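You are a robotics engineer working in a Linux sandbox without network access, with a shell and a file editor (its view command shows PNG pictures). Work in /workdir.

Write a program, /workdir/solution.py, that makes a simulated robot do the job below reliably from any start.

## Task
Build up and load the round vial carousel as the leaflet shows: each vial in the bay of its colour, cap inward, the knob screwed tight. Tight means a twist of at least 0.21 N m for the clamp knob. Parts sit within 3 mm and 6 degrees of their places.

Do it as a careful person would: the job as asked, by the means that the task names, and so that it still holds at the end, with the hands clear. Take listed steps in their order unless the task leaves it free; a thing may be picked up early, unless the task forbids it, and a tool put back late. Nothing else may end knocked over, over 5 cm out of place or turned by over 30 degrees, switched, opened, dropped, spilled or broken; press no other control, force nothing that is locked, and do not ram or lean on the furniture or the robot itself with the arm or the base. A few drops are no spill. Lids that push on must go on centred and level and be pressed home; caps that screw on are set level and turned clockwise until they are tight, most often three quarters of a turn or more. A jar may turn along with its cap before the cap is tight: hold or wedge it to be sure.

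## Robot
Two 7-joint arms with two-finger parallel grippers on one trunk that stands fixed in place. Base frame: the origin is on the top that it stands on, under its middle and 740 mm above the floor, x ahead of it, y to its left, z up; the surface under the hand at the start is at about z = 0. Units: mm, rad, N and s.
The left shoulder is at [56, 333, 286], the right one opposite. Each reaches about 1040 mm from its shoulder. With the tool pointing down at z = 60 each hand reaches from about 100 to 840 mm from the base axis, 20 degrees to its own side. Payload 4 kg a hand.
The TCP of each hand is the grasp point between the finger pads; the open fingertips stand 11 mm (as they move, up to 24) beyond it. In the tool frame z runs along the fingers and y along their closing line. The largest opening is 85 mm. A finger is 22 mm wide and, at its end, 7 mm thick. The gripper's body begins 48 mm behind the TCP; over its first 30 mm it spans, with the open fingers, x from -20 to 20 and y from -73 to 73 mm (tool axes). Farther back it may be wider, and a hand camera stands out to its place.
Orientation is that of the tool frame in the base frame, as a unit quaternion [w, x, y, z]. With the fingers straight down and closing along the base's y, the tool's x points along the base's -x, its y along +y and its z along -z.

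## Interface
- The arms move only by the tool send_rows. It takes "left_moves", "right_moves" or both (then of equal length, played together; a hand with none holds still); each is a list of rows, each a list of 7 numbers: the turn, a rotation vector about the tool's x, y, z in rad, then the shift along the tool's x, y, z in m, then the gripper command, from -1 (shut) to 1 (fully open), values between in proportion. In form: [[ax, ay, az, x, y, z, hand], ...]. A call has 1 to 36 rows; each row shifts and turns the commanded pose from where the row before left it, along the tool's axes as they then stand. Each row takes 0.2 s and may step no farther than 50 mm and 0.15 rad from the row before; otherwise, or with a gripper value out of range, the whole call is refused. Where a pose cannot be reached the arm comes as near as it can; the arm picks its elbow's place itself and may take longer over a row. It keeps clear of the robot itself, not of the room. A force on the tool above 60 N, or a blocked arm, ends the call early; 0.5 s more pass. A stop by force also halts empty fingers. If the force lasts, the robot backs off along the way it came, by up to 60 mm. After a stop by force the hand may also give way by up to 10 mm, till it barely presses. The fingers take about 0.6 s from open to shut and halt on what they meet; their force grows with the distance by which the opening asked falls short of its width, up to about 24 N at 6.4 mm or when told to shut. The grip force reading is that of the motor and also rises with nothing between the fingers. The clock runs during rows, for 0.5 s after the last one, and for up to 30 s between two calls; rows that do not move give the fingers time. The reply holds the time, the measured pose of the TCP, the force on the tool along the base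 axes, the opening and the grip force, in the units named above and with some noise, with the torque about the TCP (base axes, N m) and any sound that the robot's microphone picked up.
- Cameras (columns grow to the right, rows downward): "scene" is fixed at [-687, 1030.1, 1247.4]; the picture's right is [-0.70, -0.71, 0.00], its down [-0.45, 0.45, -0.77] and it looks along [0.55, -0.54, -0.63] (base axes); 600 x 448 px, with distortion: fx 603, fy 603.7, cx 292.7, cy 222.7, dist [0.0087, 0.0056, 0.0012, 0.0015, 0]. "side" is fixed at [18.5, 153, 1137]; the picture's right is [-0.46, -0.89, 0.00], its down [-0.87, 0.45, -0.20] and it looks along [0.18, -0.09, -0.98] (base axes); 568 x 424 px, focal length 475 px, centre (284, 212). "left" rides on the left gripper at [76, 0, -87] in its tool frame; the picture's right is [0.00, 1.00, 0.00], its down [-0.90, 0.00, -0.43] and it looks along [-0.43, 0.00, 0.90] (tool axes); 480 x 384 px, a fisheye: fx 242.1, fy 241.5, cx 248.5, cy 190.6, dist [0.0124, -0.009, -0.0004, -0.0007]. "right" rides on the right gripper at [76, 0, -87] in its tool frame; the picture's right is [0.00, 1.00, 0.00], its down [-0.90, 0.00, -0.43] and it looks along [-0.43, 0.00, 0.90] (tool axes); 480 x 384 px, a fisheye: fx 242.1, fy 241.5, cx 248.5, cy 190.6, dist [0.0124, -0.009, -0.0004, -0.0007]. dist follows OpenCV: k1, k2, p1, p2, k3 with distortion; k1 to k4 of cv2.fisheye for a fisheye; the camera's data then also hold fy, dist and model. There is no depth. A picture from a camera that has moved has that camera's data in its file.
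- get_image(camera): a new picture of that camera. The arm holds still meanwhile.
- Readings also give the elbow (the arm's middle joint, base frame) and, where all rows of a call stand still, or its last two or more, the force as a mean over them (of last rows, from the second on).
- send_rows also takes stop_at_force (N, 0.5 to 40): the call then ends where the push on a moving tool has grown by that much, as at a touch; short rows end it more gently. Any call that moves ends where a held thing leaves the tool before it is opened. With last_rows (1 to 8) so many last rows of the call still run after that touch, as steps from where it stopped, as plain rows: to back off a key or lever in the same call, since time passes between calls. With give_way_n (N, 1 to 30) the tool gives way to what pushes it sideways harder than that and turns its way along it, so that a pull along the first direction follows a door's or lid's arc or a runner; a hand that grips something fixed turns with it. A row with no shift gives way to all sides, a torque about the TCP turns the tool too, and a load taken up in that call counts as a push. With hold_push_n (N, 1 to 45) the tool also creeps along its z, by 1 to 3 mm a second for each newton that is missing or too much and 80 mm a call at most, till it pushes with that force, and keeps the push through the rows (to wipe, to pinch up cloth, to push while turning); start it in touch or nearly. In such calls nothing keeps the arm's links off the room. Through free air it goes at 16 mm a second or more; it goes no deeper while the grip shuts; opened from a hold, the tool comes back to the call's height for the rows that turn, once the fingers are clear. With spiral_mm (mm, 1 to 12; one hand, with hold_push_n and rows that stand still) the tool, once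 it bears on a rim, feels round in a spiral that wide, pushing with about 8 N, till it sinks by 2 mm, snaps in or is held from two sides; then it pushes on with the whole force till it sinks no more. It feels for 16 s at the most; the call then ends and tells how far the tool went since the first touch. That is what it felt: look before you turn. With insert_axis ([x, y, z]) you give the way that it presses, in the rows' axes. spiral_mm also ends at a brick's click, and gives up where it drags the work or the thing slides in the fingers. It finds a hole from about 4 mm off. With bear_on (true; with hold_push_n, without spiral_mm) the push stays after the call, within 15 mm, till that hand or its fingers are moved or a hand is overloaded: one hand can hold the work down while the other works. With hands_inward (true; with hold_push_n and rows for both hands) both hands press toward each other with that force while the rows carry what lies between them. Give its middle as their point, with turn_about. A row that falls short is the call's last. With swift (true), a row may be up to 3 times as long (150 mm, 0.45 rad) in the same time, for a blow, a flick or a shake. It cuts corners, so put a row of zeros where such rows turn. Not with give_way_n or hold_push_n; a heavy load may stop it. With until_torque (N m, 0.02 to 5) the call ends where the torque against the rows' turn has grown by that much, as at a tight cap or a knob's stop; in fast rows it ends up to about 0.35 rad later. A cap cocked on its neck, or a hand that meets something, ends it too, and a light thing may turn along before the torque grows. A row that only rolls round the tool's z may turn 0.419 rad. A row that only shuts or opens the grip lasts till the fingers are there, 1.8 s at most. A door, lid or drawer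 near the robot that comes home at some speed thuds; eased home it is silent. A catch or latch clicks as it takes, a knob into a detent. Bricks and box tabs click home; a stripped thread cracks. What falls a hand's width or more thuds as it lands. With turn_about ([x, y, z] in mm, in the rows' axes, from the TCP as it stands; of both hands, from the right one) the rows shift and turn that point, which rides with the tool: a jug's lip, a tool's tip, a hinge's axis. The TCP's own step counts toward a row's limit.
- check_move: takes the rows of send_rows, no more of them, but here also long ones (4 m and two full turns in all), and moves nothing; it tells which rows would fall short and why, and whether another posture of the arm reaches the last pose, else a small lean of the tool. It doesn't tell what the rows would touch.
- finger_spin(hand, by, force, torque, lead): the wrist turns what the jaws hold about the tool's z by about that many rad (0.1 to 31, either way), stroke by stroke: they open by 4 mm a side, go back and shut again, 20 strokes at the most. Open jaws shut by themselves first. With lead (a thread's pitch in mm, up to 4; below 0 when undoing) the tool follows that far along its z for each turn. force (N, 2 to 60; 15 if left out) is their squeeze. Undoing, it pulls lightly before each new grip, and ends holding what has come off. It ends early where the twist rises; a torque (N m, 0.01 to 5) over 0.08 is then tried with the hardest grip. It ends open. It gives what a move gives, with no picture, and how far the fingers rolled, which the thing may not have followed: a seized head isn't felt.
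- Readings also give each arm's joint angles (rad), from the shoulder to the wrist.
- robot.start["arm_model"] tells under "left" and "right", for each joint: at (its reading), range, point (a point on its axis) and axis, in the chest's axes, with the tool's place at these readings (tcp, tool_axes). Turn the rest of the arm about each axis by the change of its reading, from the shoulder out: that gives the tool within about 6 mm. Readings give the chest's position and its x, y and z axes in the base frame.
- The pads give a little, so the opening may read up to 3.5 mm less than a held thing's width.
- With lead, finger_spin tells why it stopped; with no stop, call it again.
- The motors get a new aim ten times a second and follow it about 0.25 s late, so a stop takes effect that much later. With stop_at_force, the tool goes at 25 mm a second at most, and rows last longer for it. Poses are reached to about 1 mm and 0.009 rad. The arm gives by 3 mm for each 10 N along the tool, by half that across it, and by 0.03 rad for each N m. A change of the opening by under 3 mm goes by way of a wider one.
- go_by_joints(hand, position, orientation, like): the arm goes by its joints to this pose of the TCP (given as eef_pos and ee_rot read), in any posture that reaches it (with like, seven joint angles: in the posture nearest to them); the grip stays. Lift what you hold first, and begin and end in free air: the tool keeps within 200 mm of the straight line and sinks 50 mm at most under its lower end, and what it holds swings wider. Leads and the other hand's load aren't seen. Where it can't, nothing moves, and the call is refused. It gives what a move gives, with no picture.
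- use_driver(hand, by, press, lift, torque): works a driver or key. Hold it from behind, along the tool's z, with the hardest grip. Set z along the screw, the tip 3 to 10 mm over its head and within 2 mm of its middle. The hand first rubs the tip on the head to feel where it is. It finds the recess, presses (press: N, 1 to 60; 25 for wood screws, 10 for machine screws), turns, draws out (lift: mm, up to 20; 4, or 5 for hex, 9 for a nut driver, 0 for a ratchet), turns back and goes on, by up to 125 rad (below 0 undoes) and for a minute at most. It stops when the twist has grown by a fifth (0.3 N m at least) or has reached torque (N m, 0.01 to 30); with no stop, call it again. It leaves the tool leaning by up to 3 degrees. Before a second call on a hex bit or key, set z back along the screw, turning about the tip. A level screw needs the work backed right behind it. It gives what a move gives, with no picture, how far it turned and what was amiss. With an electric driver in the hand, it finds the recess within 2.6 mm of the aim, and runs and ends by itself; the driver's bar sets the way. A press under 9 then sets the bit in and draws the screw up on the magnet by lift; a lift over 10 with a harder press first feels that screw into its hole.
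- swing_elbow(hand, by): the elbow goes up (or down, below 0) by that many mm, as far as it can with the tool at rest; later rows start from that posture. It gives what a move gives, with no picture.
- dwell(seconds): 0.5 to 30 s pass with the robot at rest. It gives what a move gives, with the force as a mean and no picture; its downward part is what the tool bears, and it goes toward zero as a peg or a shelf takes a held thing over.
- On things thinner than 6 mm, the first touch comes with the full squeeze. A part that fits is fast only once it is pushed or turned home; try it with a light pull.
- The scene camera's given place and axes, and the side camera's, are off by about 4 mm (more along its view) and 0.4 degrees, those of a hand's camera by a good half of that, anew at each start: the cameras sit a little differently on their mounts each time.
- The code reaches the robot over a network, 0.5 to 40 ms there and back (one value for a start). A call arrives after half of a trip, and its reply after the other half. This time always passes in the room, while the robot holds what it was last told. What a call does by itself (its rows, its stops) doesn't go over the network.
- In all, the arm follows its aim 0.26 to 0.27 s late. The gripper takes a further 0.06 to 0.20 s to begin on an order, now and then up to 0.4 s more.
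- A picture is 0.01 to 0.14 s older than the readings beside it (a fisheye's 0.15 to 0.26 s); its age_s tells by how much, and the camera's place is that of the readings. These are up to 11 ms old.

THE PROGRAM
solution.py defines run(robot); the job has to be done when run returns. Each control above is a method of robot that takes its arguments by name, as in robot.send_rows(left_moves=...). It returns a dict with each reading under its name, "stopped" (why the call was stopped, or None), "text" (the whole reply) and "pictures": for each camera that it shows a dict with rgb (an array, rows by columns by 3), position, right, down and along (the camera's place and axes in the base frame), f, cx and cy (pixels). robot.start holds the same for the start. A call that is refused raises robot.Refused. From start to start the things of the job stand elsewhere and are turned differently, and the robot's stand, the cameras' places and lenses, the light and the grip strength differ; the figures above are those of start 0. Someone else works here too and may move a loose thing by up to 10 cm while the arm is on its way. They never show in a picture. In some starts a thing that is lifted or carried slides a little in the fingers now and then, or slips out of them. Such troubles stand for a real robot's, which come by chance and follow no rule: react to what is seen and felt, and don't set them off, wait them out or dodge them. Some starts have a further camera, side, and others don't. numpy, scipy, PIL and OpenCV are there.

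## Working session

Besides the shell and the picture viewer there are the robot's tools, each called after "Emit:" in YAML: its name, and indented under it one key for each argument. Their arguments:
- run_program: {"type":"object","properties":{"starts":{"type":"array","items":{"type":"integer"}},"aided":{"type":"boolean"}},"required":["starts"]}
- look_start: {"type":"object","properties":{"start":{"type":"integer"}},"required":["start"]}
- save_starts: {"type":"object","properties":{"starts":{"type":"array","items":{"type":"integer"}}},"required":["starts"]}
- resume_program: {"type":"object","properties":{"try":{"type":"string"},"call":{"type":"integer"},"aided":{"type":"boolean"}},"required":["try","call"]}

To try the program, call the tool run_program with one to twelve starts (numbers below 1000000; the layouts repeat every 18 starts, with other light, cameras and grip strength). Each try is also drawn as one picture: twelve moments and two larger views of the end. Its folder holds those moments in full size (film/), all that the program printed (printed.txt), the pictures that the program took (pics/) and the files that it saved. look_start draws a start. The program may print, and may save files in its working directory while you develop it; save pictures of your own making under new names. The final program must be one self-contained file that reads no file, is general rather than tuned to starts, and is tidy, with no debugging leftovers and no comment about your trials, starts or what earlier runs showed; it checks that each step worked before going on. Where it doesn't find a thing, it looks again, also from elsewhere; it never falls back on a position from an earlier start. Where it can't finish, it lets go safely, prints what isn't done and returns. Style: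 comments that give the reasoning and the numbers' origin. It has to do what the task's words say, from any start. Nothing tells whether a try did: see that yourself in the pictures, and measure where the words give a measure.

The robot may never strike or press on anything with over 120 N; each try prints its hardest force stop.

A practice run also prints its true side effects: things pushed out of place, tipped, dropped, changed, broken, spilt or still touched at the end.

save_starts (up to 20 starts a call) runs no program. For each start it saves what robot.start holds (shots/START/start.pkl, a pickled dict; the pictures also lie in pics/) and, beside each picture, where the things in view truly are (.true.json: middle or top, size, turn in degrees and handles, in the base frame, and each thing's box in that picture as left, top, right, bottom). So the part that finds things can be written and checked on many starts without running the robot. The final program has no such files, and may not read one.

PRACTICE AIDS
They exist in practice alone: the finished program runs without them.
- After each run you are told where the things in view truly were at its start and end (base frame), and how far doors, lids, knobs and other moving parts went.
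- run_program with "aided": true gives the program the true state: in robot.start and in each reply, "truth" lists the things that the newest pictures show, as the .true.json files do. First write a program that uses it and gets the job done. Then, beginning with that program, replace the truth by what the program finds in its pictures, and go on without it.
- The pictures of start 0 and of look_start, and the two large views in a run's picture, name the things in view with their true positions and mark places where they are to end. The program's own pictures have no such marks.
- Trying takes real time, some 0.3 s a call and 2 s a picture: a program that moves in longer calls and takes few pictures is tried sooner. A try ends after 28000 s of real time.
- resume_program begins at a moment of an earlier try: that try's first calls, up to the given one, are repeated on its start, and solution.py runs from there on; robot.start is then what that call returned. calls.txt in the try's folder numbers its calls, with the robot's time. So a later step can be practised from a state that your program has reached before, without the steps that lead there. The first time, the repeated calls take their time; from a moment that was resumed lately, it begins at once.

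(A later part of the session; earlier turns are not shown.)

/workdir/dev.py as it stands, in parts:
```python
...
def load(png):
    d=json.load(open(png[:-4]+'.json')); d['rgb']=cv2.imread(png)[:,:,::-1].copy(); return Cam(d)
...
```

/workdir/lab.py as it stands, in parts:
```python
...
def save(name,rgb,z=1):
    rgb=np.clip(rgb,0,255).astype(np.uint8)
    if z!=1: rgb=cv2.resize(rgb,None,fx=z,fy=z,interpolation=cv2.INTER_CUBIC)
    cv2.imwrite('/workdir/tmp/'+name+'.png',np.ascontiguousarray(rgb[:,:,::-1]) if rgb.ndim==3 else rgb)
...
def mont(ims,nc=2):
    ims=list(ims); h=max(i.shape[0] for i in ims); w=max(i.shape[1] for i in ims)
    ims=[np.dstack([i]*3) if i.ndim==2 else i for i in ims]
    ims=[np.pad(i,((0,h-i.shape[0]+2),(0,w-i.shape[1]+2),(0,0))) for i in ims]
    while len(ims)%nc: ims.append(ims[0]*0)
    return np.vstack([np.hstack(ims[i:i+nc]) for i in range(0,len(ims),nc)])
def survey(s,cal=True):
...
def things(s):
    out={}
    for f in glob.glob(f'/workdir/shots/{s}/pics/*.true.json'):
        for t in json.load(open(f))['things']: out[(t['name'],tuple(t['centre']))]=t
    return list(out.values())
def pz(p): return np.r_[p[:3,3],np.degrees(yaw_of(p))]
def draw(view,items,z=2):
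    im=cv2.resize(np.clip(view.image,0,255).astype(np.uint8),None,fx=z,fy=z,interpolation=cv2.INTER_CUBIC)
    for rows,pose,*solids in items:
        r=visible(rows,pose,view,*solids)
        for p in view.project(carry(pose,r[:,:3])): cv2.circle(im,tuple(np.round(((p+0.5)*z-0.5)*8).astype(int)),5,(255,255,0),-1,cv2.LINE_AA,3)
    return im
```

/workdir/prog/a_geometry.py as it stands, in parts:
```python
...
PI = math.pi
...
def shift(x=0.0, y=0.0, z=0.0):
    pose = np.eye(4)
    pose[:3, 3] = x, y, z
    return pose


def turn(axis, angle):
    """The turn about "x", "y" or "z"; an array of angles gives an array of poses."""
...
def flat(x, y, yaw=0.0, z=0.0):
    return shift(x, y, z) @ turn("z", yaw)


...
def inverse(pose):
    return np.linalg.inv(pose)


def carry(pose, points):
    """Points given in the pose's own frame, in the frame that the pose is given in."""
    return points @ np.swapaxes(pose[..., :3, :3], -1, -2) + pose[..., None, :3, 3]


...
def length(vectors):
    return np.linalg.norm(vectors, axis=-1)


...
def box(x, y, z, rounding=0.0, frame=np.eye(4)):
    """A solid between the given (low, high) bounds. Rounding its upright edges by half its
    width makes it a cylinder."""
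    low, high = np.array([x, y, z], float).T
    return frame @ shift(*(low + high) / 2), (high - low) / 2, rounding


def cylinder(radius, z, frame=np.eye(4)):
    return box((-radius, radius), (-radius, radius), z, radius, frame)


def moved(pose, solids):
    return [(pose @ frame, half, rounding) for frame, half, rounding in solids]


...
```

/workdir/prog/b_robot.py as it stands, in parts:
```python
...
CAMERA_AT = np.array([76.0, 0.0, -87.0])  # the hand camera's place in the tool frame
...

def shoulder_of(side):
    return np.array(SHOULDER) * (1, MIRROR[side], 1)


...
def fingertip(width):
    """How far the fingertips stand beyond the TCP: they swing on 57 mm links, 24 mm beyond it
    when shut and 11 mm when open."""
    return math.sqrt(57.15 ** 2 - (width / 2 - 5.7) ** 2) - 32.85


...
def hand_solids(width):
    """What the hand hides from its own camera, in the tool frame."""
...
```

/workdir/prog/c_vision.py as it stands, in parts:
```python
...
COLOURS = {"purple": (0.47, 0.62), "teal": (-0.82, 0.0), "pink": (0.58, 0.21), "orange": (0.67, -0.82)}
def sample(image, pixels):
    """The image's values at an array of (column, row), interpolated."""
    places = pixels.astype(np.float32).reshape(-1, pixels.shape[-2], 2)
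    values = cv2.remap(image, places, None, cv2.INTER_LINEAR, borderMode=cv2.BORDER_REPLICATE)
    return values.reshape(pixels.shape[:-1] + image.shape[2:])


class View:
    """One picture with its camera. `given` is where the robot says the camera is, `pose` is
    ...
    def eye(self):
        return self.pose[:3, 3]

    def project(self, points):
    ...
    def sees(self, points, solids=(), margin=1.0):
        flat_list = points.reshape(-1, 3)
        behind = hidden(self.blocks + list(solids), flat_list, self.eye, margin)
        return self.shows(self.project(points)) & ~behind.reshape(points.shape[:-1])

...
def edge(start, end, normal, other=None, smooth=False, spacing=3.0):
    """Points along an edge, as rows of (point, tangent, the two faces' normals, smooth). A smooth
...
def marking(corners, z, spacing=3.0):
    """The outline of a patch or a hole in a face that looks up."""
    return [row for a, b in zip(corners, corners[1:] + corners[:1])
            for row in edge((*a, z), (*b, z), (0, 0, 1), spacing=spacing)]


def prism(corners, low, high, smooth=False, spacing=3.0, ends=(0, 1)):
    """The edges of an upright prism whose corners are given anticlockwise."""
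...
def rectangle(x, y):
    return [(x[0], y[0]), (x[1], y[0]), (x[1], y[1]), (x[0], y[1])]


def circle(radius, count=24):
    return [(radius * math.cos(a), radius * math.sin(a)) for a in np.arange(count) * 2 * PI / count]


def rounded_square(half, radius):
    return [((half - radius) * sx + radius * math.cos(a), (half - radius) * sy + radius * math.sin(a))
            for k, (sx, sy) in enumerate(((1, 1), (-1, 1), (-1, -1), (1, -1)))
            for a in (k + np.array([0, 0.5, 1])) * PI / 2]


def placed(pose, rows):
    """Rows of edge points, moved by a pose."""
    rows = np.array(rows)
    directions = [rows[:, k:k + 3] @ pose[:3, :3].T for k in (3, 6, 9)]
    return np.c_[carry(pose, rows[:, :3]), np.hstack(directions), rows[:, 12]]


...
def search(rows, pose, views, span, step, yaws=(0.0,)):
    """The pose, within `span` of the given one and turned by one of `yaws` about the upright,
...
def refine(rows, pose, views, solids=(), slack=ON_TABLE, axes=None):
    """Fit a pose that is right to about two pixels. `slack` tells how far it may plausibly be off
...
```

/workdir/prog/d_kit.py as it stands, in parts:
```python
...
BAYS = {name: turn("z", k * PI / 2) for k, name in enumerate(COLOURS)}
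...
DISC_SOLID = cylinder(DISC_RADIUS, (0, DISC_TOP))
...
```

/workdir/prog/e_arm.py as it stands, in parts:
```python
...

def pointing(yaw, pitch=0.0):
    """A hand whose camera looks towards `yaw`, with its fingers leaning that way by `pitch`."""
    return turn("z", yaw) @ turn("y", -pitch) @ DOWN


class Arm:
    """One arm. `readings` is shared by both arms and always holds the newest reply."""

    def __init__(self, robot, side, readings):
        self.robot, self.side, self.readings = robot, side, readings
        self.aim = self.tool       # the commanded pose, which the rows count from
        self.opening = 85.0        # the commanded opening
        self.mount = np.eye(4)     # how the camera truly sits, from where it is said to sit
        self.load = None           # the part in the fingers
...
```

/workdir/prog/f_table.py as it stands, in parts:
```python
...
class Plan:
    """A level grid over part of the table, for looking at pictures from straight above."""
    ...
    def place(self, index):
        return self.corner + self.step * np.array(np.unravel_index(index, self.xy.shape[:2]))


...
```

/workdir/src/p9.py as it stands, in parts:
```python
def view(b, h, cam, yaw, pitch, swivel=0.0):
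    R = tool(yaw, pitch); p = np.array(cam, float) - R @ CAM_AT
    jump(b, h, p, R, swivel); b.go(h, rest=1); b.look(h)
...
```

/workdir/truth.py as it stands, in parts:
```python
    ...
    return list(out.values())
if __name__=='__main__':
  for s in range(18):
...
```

View /workdir/tmp/a.png

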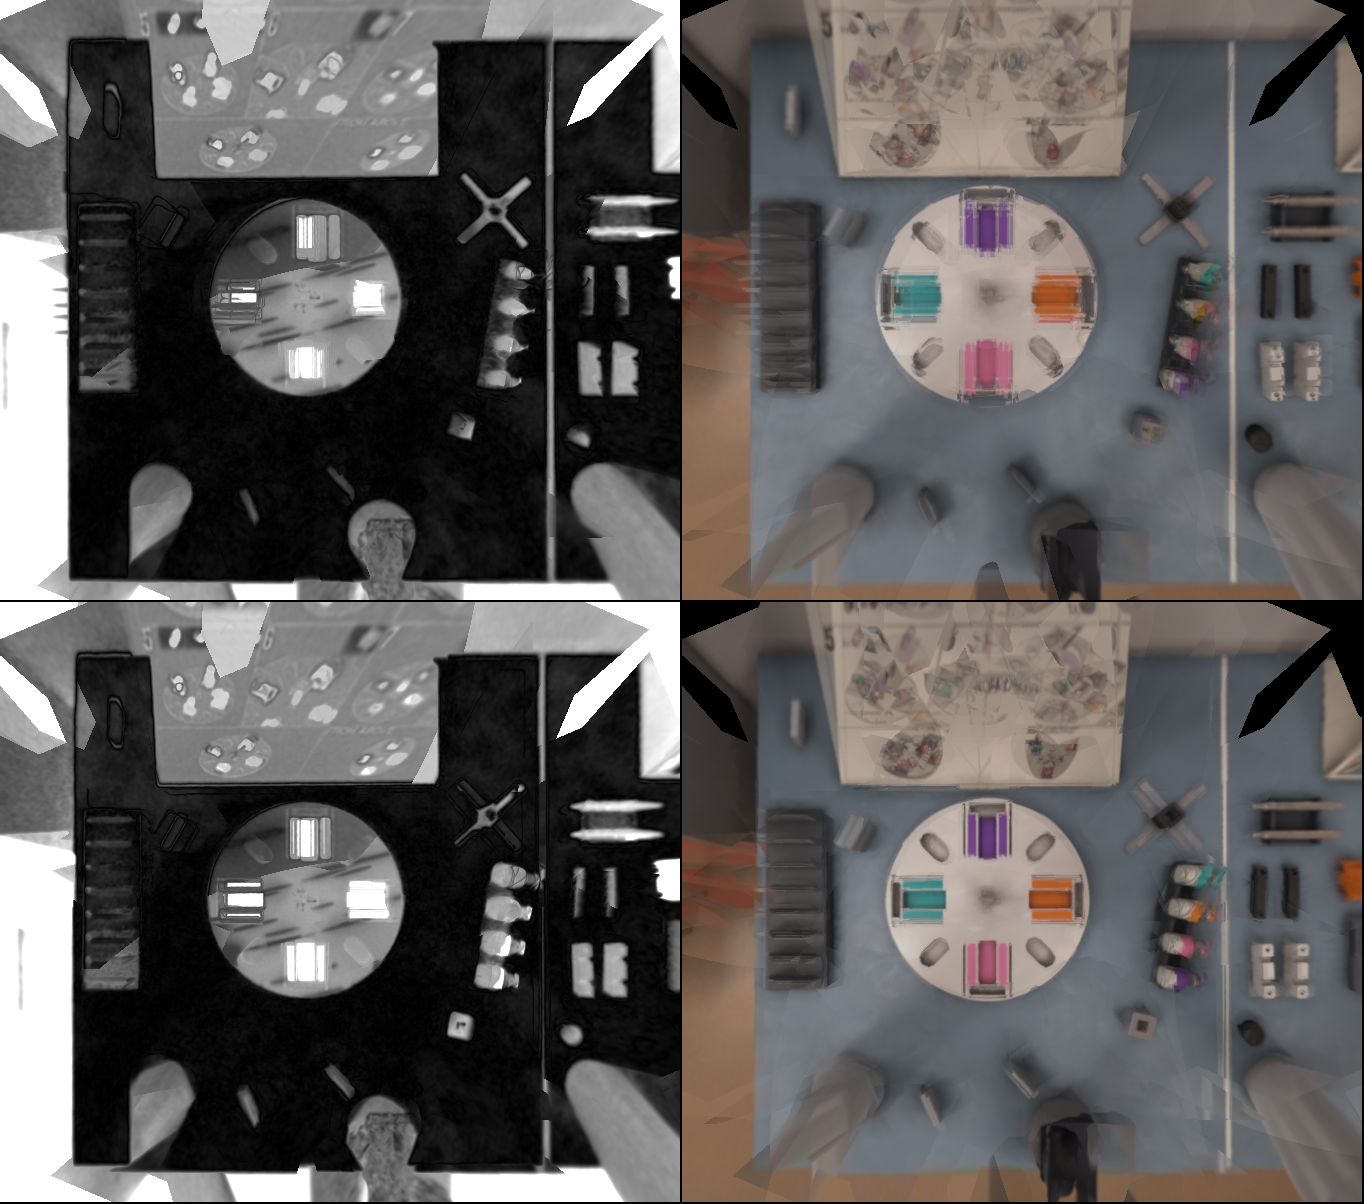

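View /workdir/tmp/b.png

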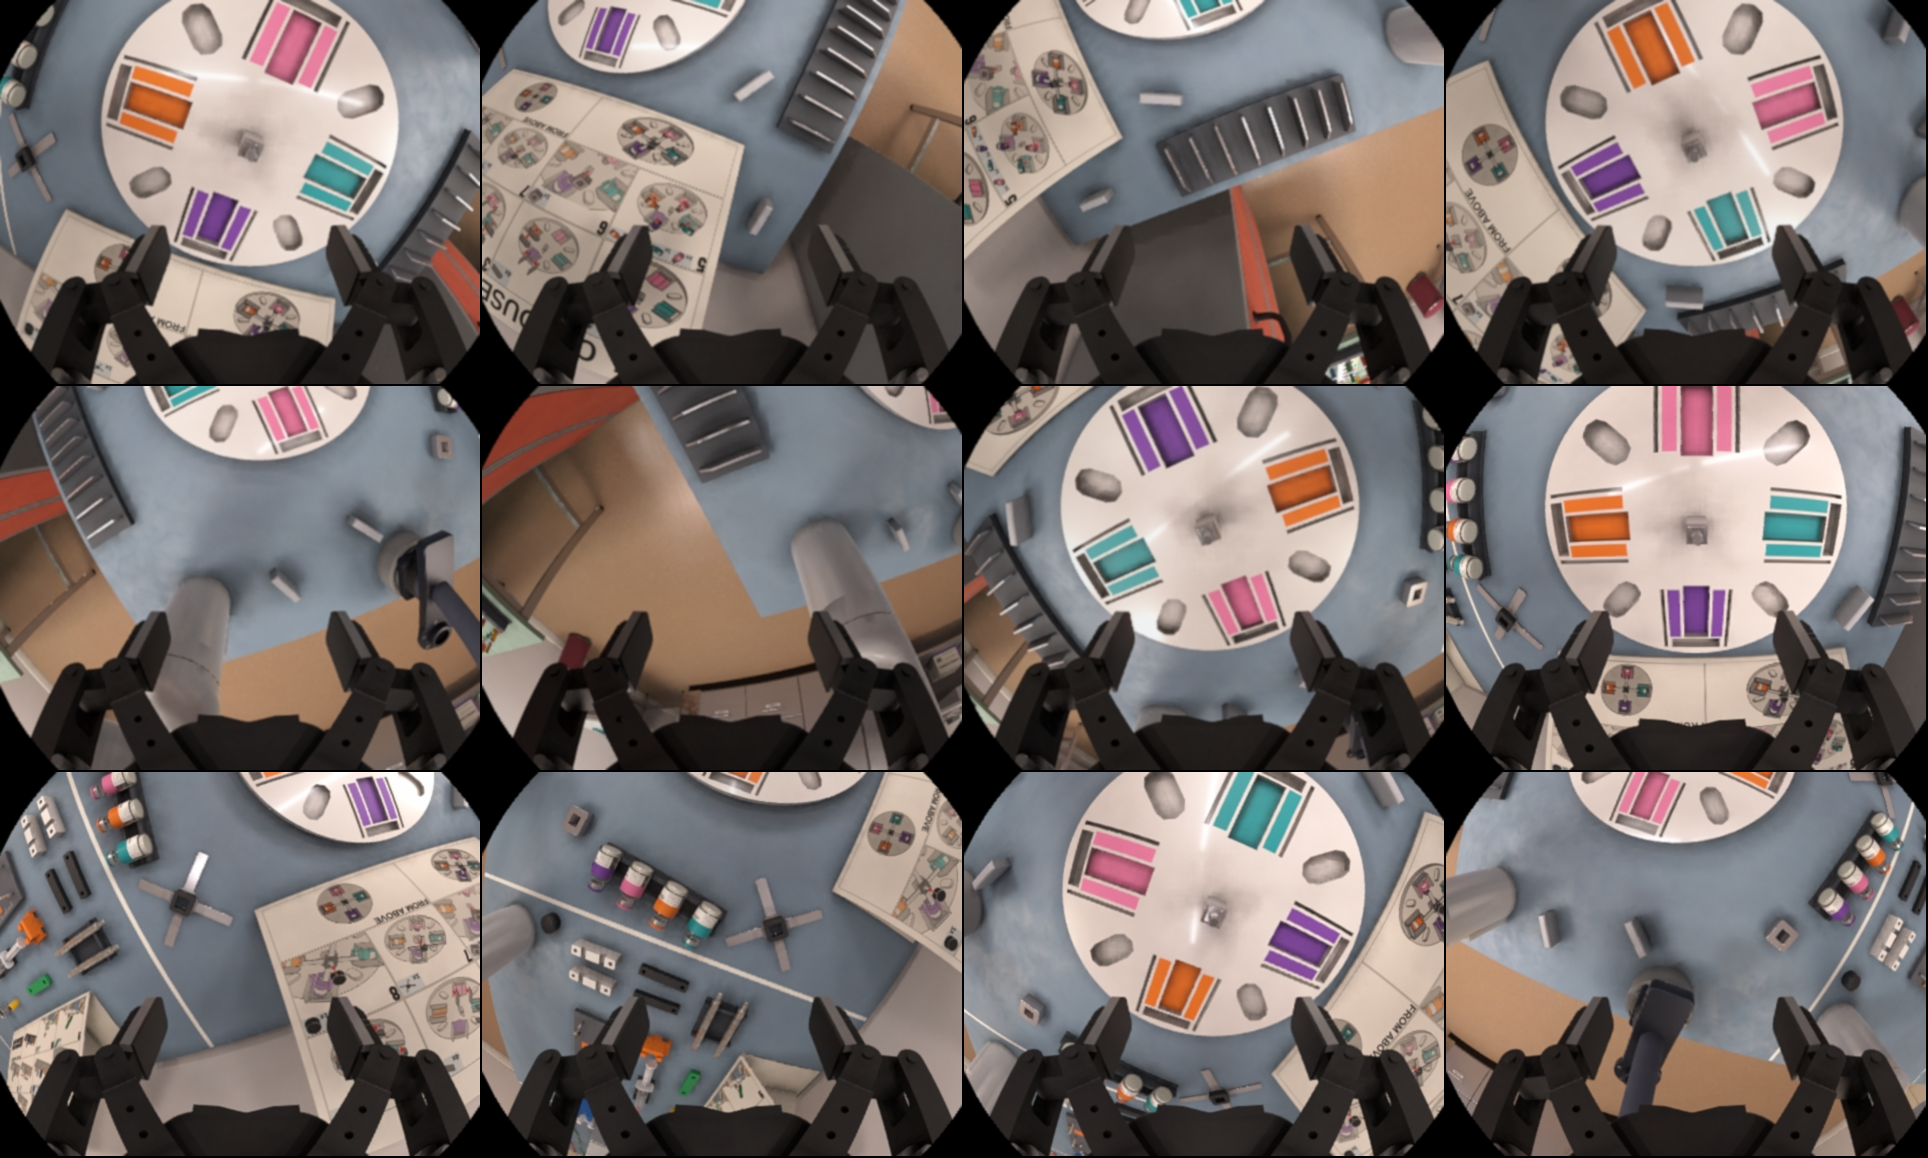

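```bash
cd /workdir; ls runs/011_start0/pics/*right.png runs/007_start0/pics/*.png runs/010_start0/pics/*.png| xargs -n1 basename | tr '\n' ' '; grep -l p9 runs/*/solution.py; for r in runs/00[5-9]* runs/01[0-3]*; do echo $r $(ls $r/pics/*.png | wc -l) $(grep -c . $r/calls.txt) $(grep -m1 -A3 "^def run" $r/solution.py | tail -2| tr '\n' ' ' | cut -c1-120); done; cat cal2.py | head -30
```

```text
052_left.png 061_left.png 065_left.png 000_left.png 000_right.png 000_scene.png 000_side.png 008_right.png 013_right.png 018_right.png 023_right.png 028_right.png 033_right.png 038_right.png 043_right.png 048_right.png 053_right.png 058_right.png 000_right.png 010_right.png 018_right.png 028_right.png 037_right.png 045_right.png 058_right.png 067_right.png 075_right.png runs/005_start0 21 58 D = np.array([353.4, 63, 34.]) b.go('right', [350, -250, 250])
runs/006_start0 14 38 jump(b, 'right', [350, -250, 250], tool(0)) jump(b, 'left', [380, 300, 250], tool(1.57))
runs/007_start0 3 52 D = np.array([352.0, 62.4, 0]) p = D + [-99, 33, 80]
runs/008_start0 16 160 h = 'left' D = np.array([352.0, 62.4, 0])
runs/009_start0 13 97 h = 'left' D = np.array([352.0, 62.4, 0])
runs/010_start0 15 47 jump(b, 'left', [330, 330, 250], tool(0)) h = 'right'
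runs/011_start0 22 64 jump(b, 'left', [330, 330, 250], tool(0)) h = 'right'; D = np.array([353.4, 63.0, 0])
runs/012_start0 4 70 for i in range(3): rep = b.take(robot.finger_spin(hand=h, by=25, force=20, torque=0.35, lead=1.25)); say(b,
runs/013_start0 4 76 for i in range(3): rep = b.take(robot.finger_spin(hand=h, by=25, force=20, torque=0.35, lead=1.25)); say(b,
from dev import *
from fit0 import *
import copy
K=[load(f) for f in pics(4)[:8]+pics(3)]
segs=[];names=[]
tpl=np.zeros((300,300),np.float32)
for k in range(4):
    Q=rz(k*np.pi/2)
    for nm,sg in (('stripA',rect(63,121,16,28)),('stripB',rect(63,121,-28,-16)),('slotA',rect(62.6,135.4,31.1,34.9)),('slotB',rect(62.6,135.4,-34.9,-31.1)),('stop',rect(123.6,136.4,-26.4,26.4)),('vial',rect(59,121,-12.7,12.7))):
        for j,(a,b) in enumerate(sg): segs.append((Q@a,Q@b)); names.append(f'{nm}{j}')
        c=np.array([Q@a for a,b in sg])[:,:2]
        cv2.fillPoly(tpl,[np.round((150-c[:,::-1])*16).astype(np.int32)],1.0,cv2.LINE_AA,4)
P,T,I=sample(segs,4,1.2); nm=np.array(names)[I]
use=np.char.startswith(nm,'strip')
obs=[]
for c in K:
    g=ortho(c,354,60,34,330,330,1.0).min(2).astype(np.float32); g[g==0]=np.median(g)
    r=cv2.matchTemplate(-g,tpl,cv2.TM_CCOEFF_NORMED); v,u=np.unravel_index(r.argmax(),r.shape)
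    y=np.array([354+15-v,60+15-u,34,0.])
    W=lambda y:P@rz(y[3]).T+y[:3]
    for reach in (2,1.5,1.5):
        o=edges(c,W(y),T@rz(y[3]).T,reach)
        y=least_squares(lambda y:(((c.project(W(y))-o[0])*o[1]).sum(1))[o[2]&use],y,loss='cauchy',f_scale=0.3,x_scale=[1,1,1,.005]).x
    obs.append(o); print(r.max(),np.round(y,3))
def cams(x):
    out=[]
    for k in K:
        c=copy.copy(k); c.pos=k.pos+k.R.T@x[4:7]; c.R=Rot.from_rotvec(x[7:10]).as_matrix()@k.R; out.append(c)
    return out
def world(x,P): return (P*x[10])@rz(x[3]).T+x[:3]
```

```bash
cd /workdir; cat >> lab.py <<'EOF'
def loadview(png,mount=np.eye(4),width=85):
    d=json.load(open(png[:-4]+'.json')); d['rgb']=cv2.imread(png)[:,:,::-1].copy()
    v=View(d,mount)
    cam=np.eye(4); cam[:3]=np.array([[0,1,0],[-0.9026,0,-0.4305],[-0.4305,0,0.9026],CAMERA_AT]).T
    v.tool=v.given@inverse(cam); v.blocks=moved(v.tool,hand_solids(width)); return v
def pics(run,cam='*',s='*'):
    d=glob.glob(f'/workdir/runs/{run:03d}_start{s}')[0]
    return [f for f in sorted(glob.glob(f'{d}/pics/*_{cam}.png')) if not os.path.basename(f).startswith('000')]
def crop(view,point,half,z,items=()):
    c=view.project(np.array(point,float)); im=draw(view,items,z); im=np.pad(im,((half*z,half*z),(half*z,half*z),(0,0)))
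    u,v=np.clip(np.round(c*z).astype(int),0,[480*z,384*z]); return im[v:v+2*half*z,u:u+2*half*z]
EOF
cat > t3.py <<'EOF'
from lab import *
C=pickle.load(open('tmp/cal0.pkl','rb'))
V=[loadview(f,C['right'][0]) for f in pics(10,'right')]
L=[loadview(f,C['left'][0]) for f in pics(6,'left')]
ims=[crop(V[0],(201.5,-125.5,10),55,4),crop(V[1],(201.5,-125.5,10),55,4),crop(V[2],(157,11,10),55,4),crop(V[3],(157,11,10),55,4),
crop(V[6],(571,-204.7,5),110,2),crop(V[7],(571,-204.7,5),110,2),crop(V[8],(250,-232,27),110,2),crop(V[9],(250,-232,27),110,2),
crop(L[0],(350,360,27),110,2),crop(L[1],(330,270,17),55,4),crop(L[2],(330,270,17),55,4),crop(L[5],(368,359,27),110,2)]
save('a',mont(ims,4))
EOF
python3 t3.py
```

```text
(no output)
```

View /workdir/tmp/a.png

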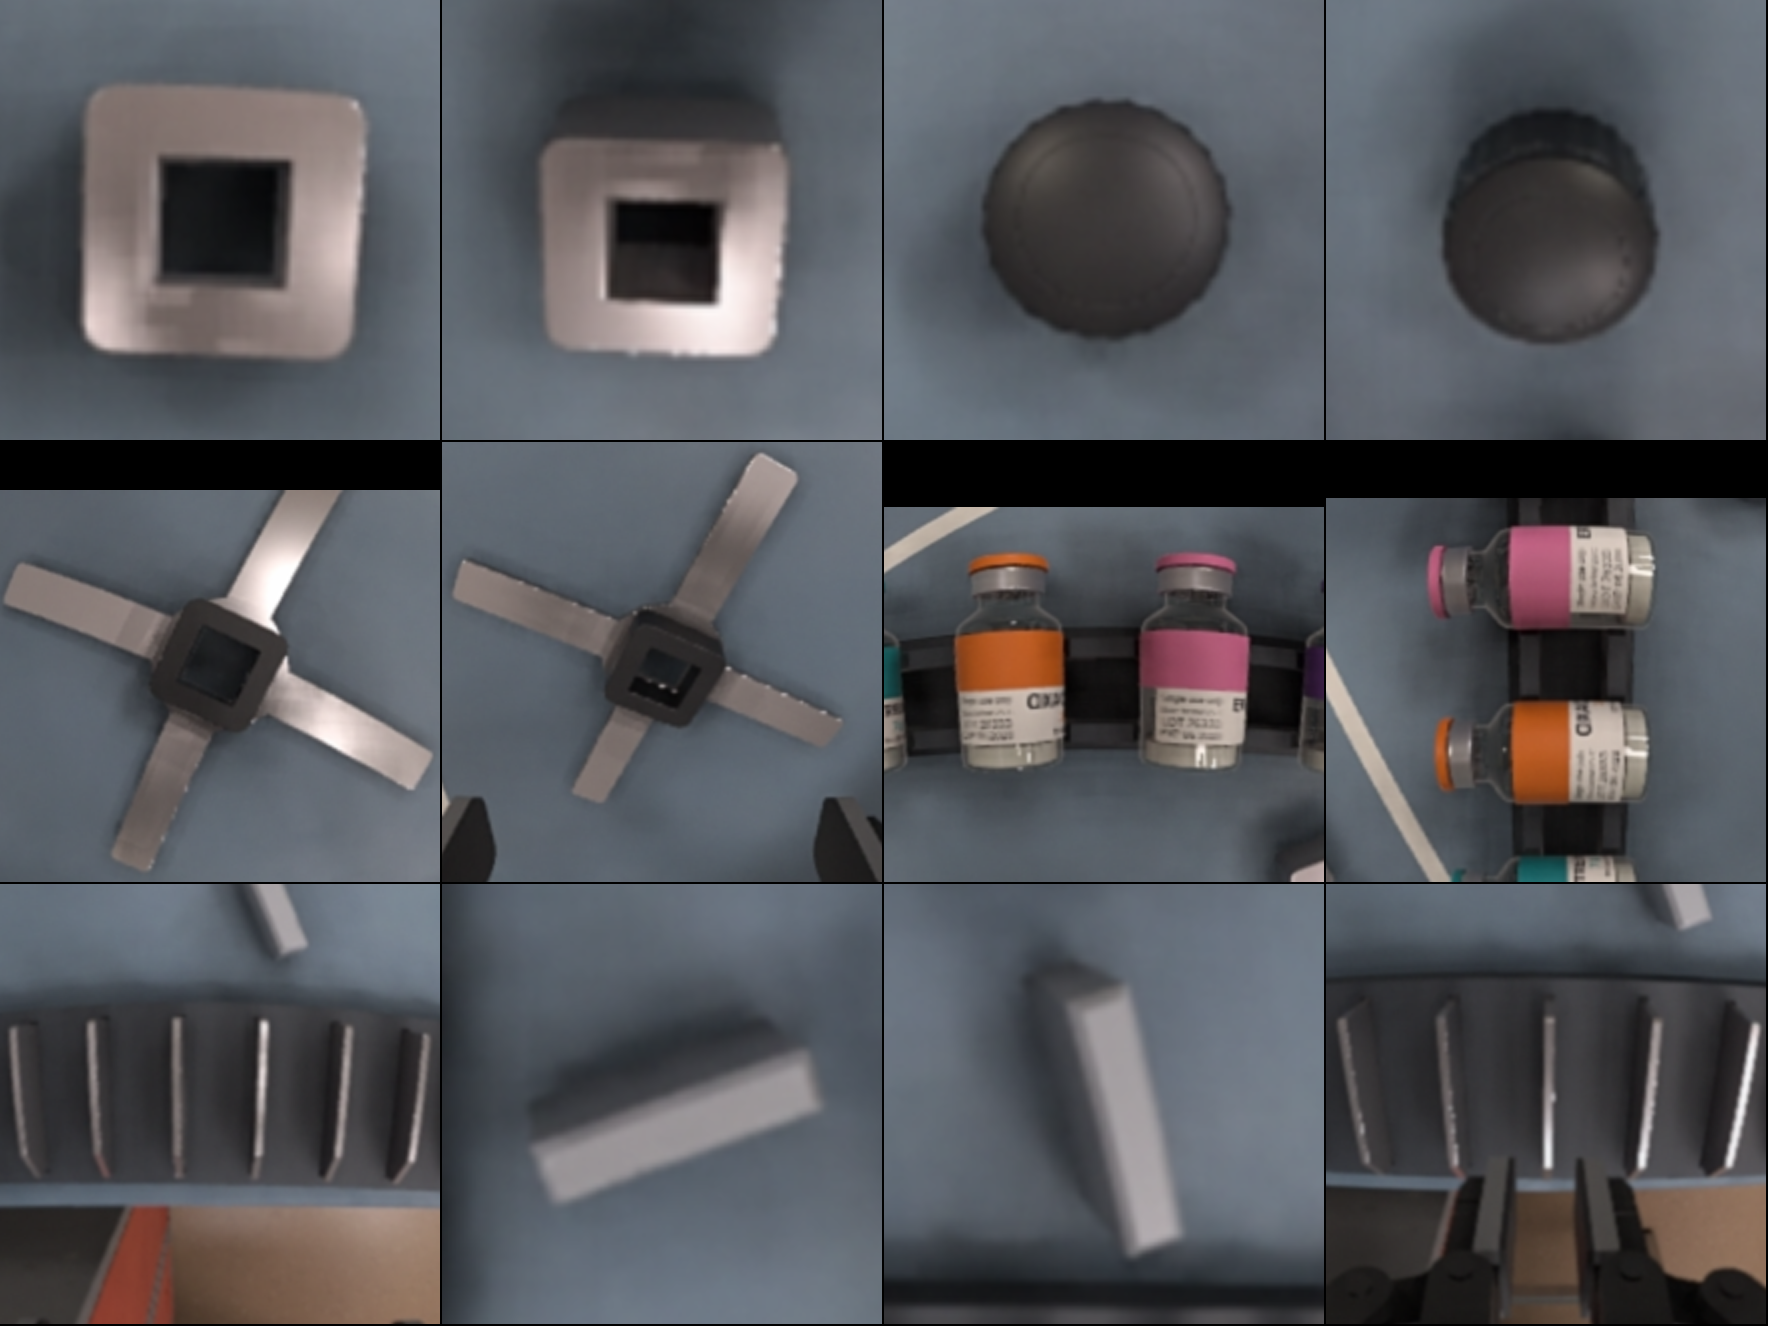

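```bash
cd /workdir; cat >> prog/d_kit.py <<'EOF'
class Kind:
    """A kind of part. Its frame has its origin in the middle of its foot, as it sits in the disc.

    edges, solids: its shape; `level` is the height of the edges that it is found by from above
    ways:          how many times it looks the same in a turn about the upright
    width:         what the fingers close on, along its y
    gap:           how much wider they open to take it and to let it go
    low:           how far the fingertips stay above its foot
    """

    def __init__(self, name, edges, solids, level, ways, width, gap, low, along=0.0):
        self.name, self.edges, self.solids, self.level = name, np.array(edges), solids, level
        self.ways, self.width, self.gap, self.low, self.along = ways, width, gap, low, along

    def turns(self):
        """The turns that leave it looking the same."""
        return turn("z", np.arange(self.ways) * 2 * PI / self.ways)

    def grip(self, yaw, pitch):
        """The tool's pose in the part's frame. It pinches the part with the last 18 mm of the
        pads, and however it leans, the pads' lowest corner is at the same height."""
        height = self.low + 9 * math.cos(pitch) + 11 * abs(math.sin(pitch))
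        return shift(self.along, 0, height) @ pointing(yaw, pitch) @ shift(z=9 - fingertip(self.width))


def fin_edges():
    """A fin is 72 x 34 x 3, with its inner top corner cut off."""
    profile = [(-36, 0), (36, 0), (36, 34), (-20, 34), (-36, 20)]
    return placed(turn("x", PI / 2), prism(profile, -1.5, 1.5, spacing=2.5))


def vial_edges():
    """A vial lies along x, cap first. Clear glass has no reliable edges; the label's band of
    colour and its white band have, and so has the cap."""
    rows = []
    for radius, rings in ((15.0, (-23.0, -7.5, 7.5)), (10.4, (26.5, 29.7))):
        ring = circle(radius, 36)
        rows += [row for row in prism(ring, rings[0], rings[-1], smooth=True) if row[12]]
        for x, (a, b) in product(rings, zip(ring, ring[1:] + ring[:1])):
            rows += edge((*a, x), (*b, x), (a[0] + b[0], a[1] + b[1], 0))
    return placed(shift(z=15) @ turn("y", PI / 2), rows)


def spider_edges():
    arm = marking([(24, -7), (71.5, -7), (71.5, 7), (24, 7)], 1.5, 4)
    arm = [row for row in arm if row[0] > 24.1]
    hub = prism(rounded_square(15, 4), 1.5, 13.8, smooth=True, ends=(1,))
    return np.vstack([hub] + [placed(bay, arm) for bay in BAYS.values()])


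FIN = Kind("fin", fin_edges(), [box((-36, 36), (-1.5, 1.5), (0, 34))],
           level=34, ways=1, width=3, gap=14, low=13, along=2)
STOP = Kind("end stop", prism(rectangle((-25.7, 25.7), (-5.7, 5.7)), 0, 32.7, spacing=2.5),
            [box((-26, 26), (-6, 6), (0, 33))], level=32.7, ways=2, width=12, gap=14, low=13)
VIALS = {colour: Kind(f"{colour} vial", vial_edges(),
                      [cylinder(15, (-30, 30), shift(z=15) @ turn("y", PI / 2))],
                      level=27, ways=1, width=30, gap=8, low=9.5, along=-7)
         for colour in COLOURS}
COLLAR = Kind("collar", prism(rounded_square(18, 3.5), 0, 19.7, smooth=True)
              + marking(rectangle((-8.5, 8.5), (-8.5, 8.5)), 19.7),
              [box((-18, 18), (-18, 18), (0, 20), 3)], level=19.7, ways=4, width=36, gap=14, low=4)
SPIDER = Kind("spider", spider_edges(),
              [box((-15, 15), (-15, 15), (0, 14), 4), box((-71.5, 71.5), (-7, 7), (0, 1.5)),
               box((-7, 7), (-71.5, 71.5), (0, 1.5))], level=1.5, ways=4, width=30, gap=14, low=4.5)
KNOB = Kind("knob", prism(circle(15.4), 0, 20, smooth=True), [cylinder(15.8, (0, 22))],
            level=20, ways=12, width=31.5, gap=14, low=8)


EOF
python3 - <<'EOF'
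s=open('/workdir/prog/e_arm.py').read()
a=s.index('def pointing'); b=s.index('class Arm')
f=s[a:b]; open('/workdir/prog/e_arm.py','w').write(s[:a]+s[b:])
s=open('/workdir/prog/b_robot.py').read()
s=s.replace('def shoulder_of',f+'def shoulder_of',1); open('/workdir/prog/b_robot.py','w').write(s)
EOF
cat > t3.py <<'EOF'
from lab import *
V=[loadview(f) for f in pics(10,'right')]; L=[loadview(f) for f in pics(6,'left')]
C=pickle.load(open('tmp/cal0.pkl','rb'))
for v in V: v.pose=v.given@C['right'][0]
for v in L: v.pose=v.given@C['left'][0]
ims=[]
r=np.radians
for kind,pose,vs,half,z,yaws in ((COLLAR,flat(201.5,-125.5,0),V[0:2],55,4,np.arange(-15,15)*0.052),(KNOB,flat(157,11),V[2:4],55,4,[0]),(SPIDER,flat(571,-204.7),V[6:8],110,2,np.arange(-30,30)*0.026),
   (VIALS['pink'],flat(225,-222,r(-114),12),V[8:10],55,4,[0]),(STOP,flat(330,270,r(112)),L[1:3],55,4,[0]),(FIN,flat(368,359,r(-91),5),[L[0],L[5]],110,2,[0])):
    p,sc=search(kind.edges,pose,vs,5,1,yaws)
    p2,share,n=refine(kind.edges,p,vs); p3,share3,n=refine(kind.edges,p2,vs,slack=(3,3,3,0,0,.1))
    print(kind.name,pz(p),round(sc,2),pz(p2),round(share,2),n,pz(p3),round(share3,2),[pz(refine(kind.edges,p2,[v])[0])-pz(p2) for v in vs])
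    ims+=[crop(v,p2[:3,3]+[0,0,15],half,z,[(kind.edges,p2)]) for v in vs]
save('a',mont(ims,4))
EOF
python3 t3.py
```

```text
collar [ 201.5 -125.5    0.     0. ] 0.67 [ 201.35 -125.3     0.     -1.68] 0.75 153 [ 201.34 -125.43    0.44   -1.77] 0.75 [array([-0.09, -0.35,  0.  , -0.32]), array([ 0.11,  0.33,  0.  , -0.01])]
knob [157.  11.   0.   0.] 0.62 [157.12  11.22   0.    -0.41] 0.5 70 [156.65  10.73   1.82  -0.81] 0.67 [array([-0.09, -0.41,  0.  , -0.01]), array([ 0.17,  0.31,  0.  , -0.22])]
spider [ 572.   -203.7     0.    -25.32] 0.6 [ 571.57 -204.1     0.    -25.9 ] 0.8 269 [ 571.54 -204.2     1.11  -25.86] 0.87 [array([-0.09,  0.01,  0.  , -0.  ]), array([ 0.8 , -0.24,  0.  , -0.  ])]
pink vial [ 226. -223.   12. -114.] 0.57 [ 225.9  -223.09   12.   -114.31] 0.72 186 [ 226.32 -223.01   13.43 -114.14] 0.77 [array([ 0.08,  0.07,  0.  , -0.09]), array([-0.15, -0.13,  0.  ,  0.03])]
end stop [331. 270.   0. 112.] 0.43 [331.   269.47   0.   111.22] 0.68 194 [330.81 269.5   -0.56 111.16] 0.66 [array([-0.3 ,  0.1 ,  0.  ,  0.34]), array([ 0.29, -0.17,  0.  ,  0.08])]
fin [368. 358.   5. -91.] 0.65 [367.75 358.62   5.   -90.85] 0.74 143 [367.67 358.22   6.36 -90.82] 0.73 [array([ 0.1 , -0.21,  0.  ,  0.13]), array([-0.1 ,  0.12,  0.  , -0.05])]
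```

View /workdir/tmp/a.png

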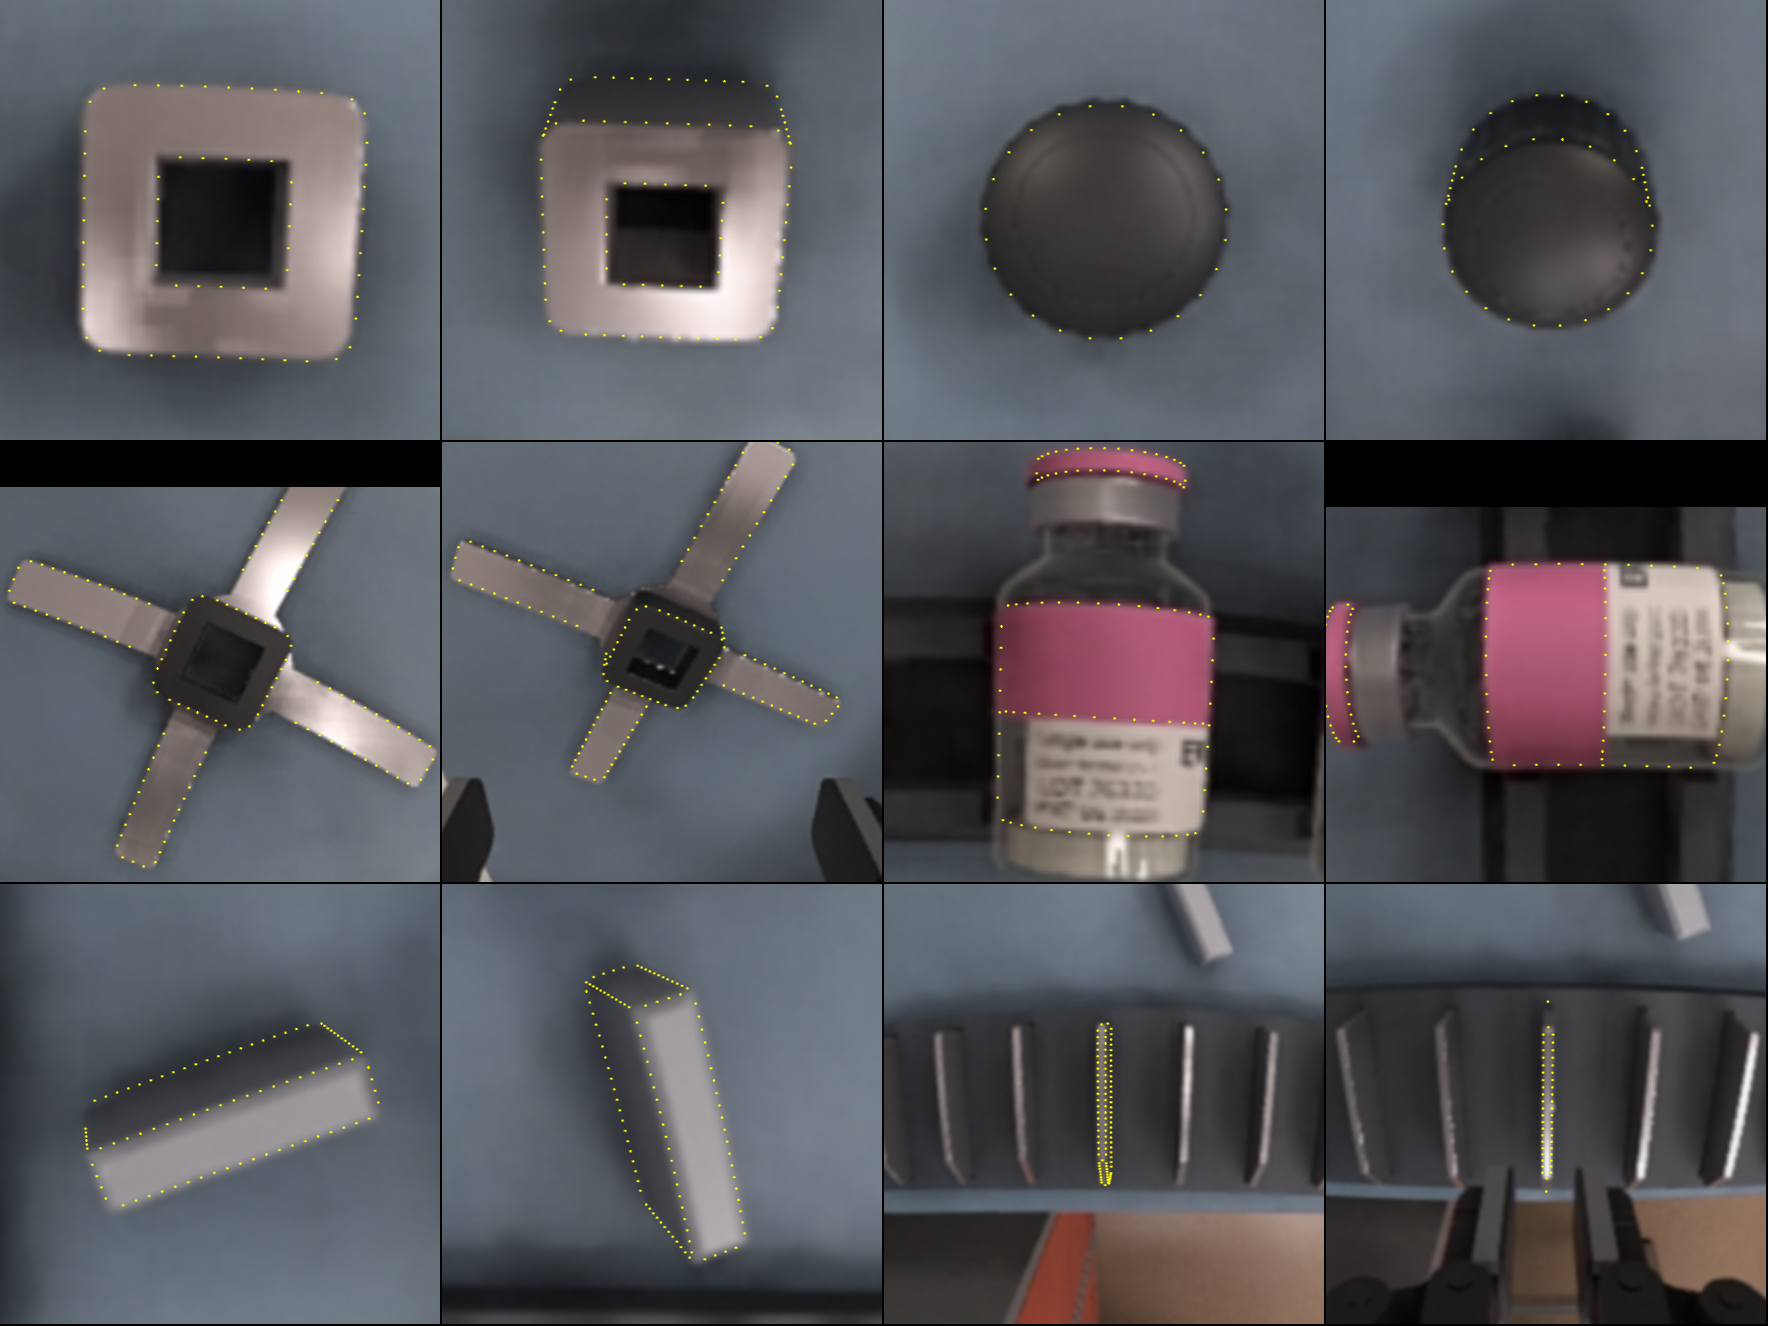

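```bash
cd /workdir; cat > t4.py <<'EOF'
from lab import *
def table_look(views, disc):
    ring = carry(disc, np.array([(*p, 0) for r in (165, 190, 230) for p in circle(r, 90)]))
    for v in views:
        px = v.project(ring[v.sees(ring, [moved(disc,[DISC_SOLID])[0]])])
        if len(px) < 10: v.table=np.array([-0.05,0.06]); v.level=4.9; continue
        t = sample(v.tint, px); ok = length(t - (-0.06, 0.065)) < 0.07
        v.table = np.median(t[ok], 0) if ok.sum()>5 else np.array([-0.05,0.06]); v.level = np.median(sample(v.light, px))
class Overhead:
    def __init__(self, views, plan, z):
        self.plan, self.z = plan, z
        points = plan.at(z); field = 0; total = 0; tint=0; light=0
        for view in views:
            sight = view.eye - points; far = length(sight)
            sharp = (view.focal[0] / far) ** 2 * sight[..., 2] / far   # pixels per square mm
            pixels = view.project(points)
            coarse = view.sees(points[::4, ::4], margin=3).astype(np.float32)
            weight = (np.minimum(sharp, 1.0) ** 2 * cv2.resize(cv2.erode(coarse, None), far.shape[::-1])).astype(np.float32)
            f = edge_field(sample(view.image, pixels), 0.6)
            field = field + f * weight[..., None]; total = total + weight
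            tint = tint + (sample(view.tint, pixels)-view.table) * weight[..., None]; light = light + (sample(view.light, pixels)-view.level) * weight
        total = total + 0.003
        self.field = (field / total[..., None]).astype(np.float32); self.tint=(tint/total[...,None]).astype(np.float32); self.light=(light/total).astype(np.float32); self.total=total
    def scores(self, rows, yaws):
        rows = rows[(np.abs(rows[:, 2] - self.z) < 0.5) & (np.abs(rows[:, 5]) < 0.1)]
        half = int(length(rows[:, :2]).max() / self.plan.step) + 2; out = []
        for yaw in yaws:
            there = placed(turn('z', yaw), rows)
            # plan axes: first x (rows), second y (columns)
            angle = 2 * np.arctan2(there[:, 4], -there[:, 3])
            at = there[:, :2] / self.plan.step + half
            kernel = np.zeros((2 * half + 2, 2 * half + 2, 2), np.float32)
            i = np.floor(at).astype(int); fr = at - i
            for di, dj in product((0, 1), (0, 1)):
                w = np.abs(1 - di - fr[:, 0]) * np.abs(1 - dj - fr[:, 1])
                np.add.at(kernel, (i[:, 0] + di, i[:, 1] + dj), np.c_[np.cos(angle), np.sin(angle)] * w[:, None])
            out.append(sum(cv2.filter2D(self.field[..., k], -1, kernel[..., k], anchor=(half, half), borderType=cv2.BORDER_CONSTANT) for k in (0, 1)) / len(rows))
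        return np.array(out)
def edge_field(image, blur):
    logs = cv2.GaussianBlur(np.log(image + 20), (0, 0), blur)
    slope = np.gradient(logs, axis=1) + 1j * np.gradient(logs, axis=0)
    field = (slope ** 2).sum(-1)
    strength = np.sqrt(np.abs(field)) + 1e-6
    field /= strength * (strength + 0.06 / blur)
    return np.dstack([field.real, field.imag]).astype(np.float32)
def peaks(sc, plan, yaws, n, gap):
    best = sc.max(0); out = []
    for _ in range(n):
        k = best.argmax(); xy = plan.place(k); out.append((best.flat[k], flat(*xy, yaws[sc.reshape(len(yaws), -1)[:, k].argmax()])))
        best[length(plan.xy - xy) < gap] = -1
    return out
if __name__=='__main__':
  for s in map(int,sys.argv[1:]):
    V,disc,d=survey(s); views=V['left']+V['right']; table_look(views,disc); x,y=disc[:2,3]
    plan=Plan((0,700),(y-480,y+380),2.0)
    T=[np.array(t['centre'][:2]) for t in things(s) if t['name']=='end stop']
    for kind,n,ny in ((STOP,7,30),(COLLAR,3,12),(SPIDER,2,30),(KNOB,3,1)):
        t=time.time(); o=Overhead(views,plan,kind.level); t1=time.time()-t
        yaws=np.arange(ny)*2*PI/kind.ways/ny; sc=o.scores(kind.edges,yaws)
        sc[:,length(plan.xy-disc[:2,3])<150]=-1
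        line=f'{s} {kind.name[:6]} '
        for v,p in peaks(sc,plan,yaws,n,25):
            near=sorted(views,key=lambda w:length(w.eye-p[:3,3])+1000*(not w.sees(p[None,:3,3])[0]))[:4]
            p2,share,cnt=refine(kind.edges,p,near)
            ok='*' if kind is STOP and min(length(q-p2[:2,3]) for q in T)<4 else ''
            line+=f'({p2[0,3]:.0f},{p2[1,3]-y:.0f}){ok} {v:.2f}/{share:.2f}  '
        print(line)
EOF
python3 t4.py 0 3 12 8
```

```text
0 end st (331,207)* 0.68/0.75  (160,24)* 0.64/0.61  (145,195)* 0.62/0.66  (584,320)* 0.61/0.70  (453,-456) 0.61/0.52  (452,-434) 0.56/0.45  (495,-454) 0.55/0.32  
0 collar (201,-188) 0.60/0.61  (567,-263) 0.47/0.33  (278,-417) 0.35/0.28  
0 spider (572,-268) 0.46/0.68  (324,249) 0.32/0.23  
0 knob (157,-51) 0.55/0.66  (278,-291) 0.50/0.36  (325,-312) 0.49/0.43  
3 end st (452,199)* 0.68/0.59  (83,-49)* 0.67/0.62  (617,286)* 0.63/0.81  (44,86)* 0.55/0.65  (451,-456) 0.53/0.52  (492,-454) 0.51/0.38  (677,-348) 0.50/0.19  
3 collar (163,-232) 0.57/0.87  (481,-278) 0.42/0.32  (241,-421) 0.34/0.30  
3 spider (482,-280) 0.55/0.72  (488,349) 0.29/0.28  
3 knob (148,-400) 0.59/0.87  (389,-295) 0.52/0.32  (479,-275) 0.48/0.52  
12 end st (226,192)* 0.66/0.68  (164,152)* 0.62/0.67  (85,295)* 0.62/0.82  (184,-11)* 0.61/0.63  (448,-457) 0.60/0.45  (437,-429) 0.59/0.35  (490,-451) 0.56/0.35  
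12 collar (355,-217) 0.61/0.76  (483,-302) 0.45/0.28  (473,-417) 0.29/0.27  
12 spider (483,-303) 0.44/0.45  (526,-23) 0.31/0.23  
12 knob (81,-33) 0.53/0.72  (249,-320) 0.51/0.37  (480,-302) 0.51/0.40  
8 end st (463,210)* 0.68/0.62  (274,183)* 0.66/0.48  (140,154)* 0.61/0.63  (125,-39)* 0.61/0.55  (452,-457) 0.53/0.55  (461,333) 0.50/0.33  (226,289) 0.48/0.29  
8 collar (115,-167) 0.60/0.68  (242,-418) 0.35/0.30  (478,-264) 0.34/0.28  
8 spider (478,-267) 0.54/0.73  (272,348) 0.30/0.21  
8 knob (382,-251) 0.55/0.34  (314,-191) 0.53/0.57  (330,-252) 0.51/0.36  
```

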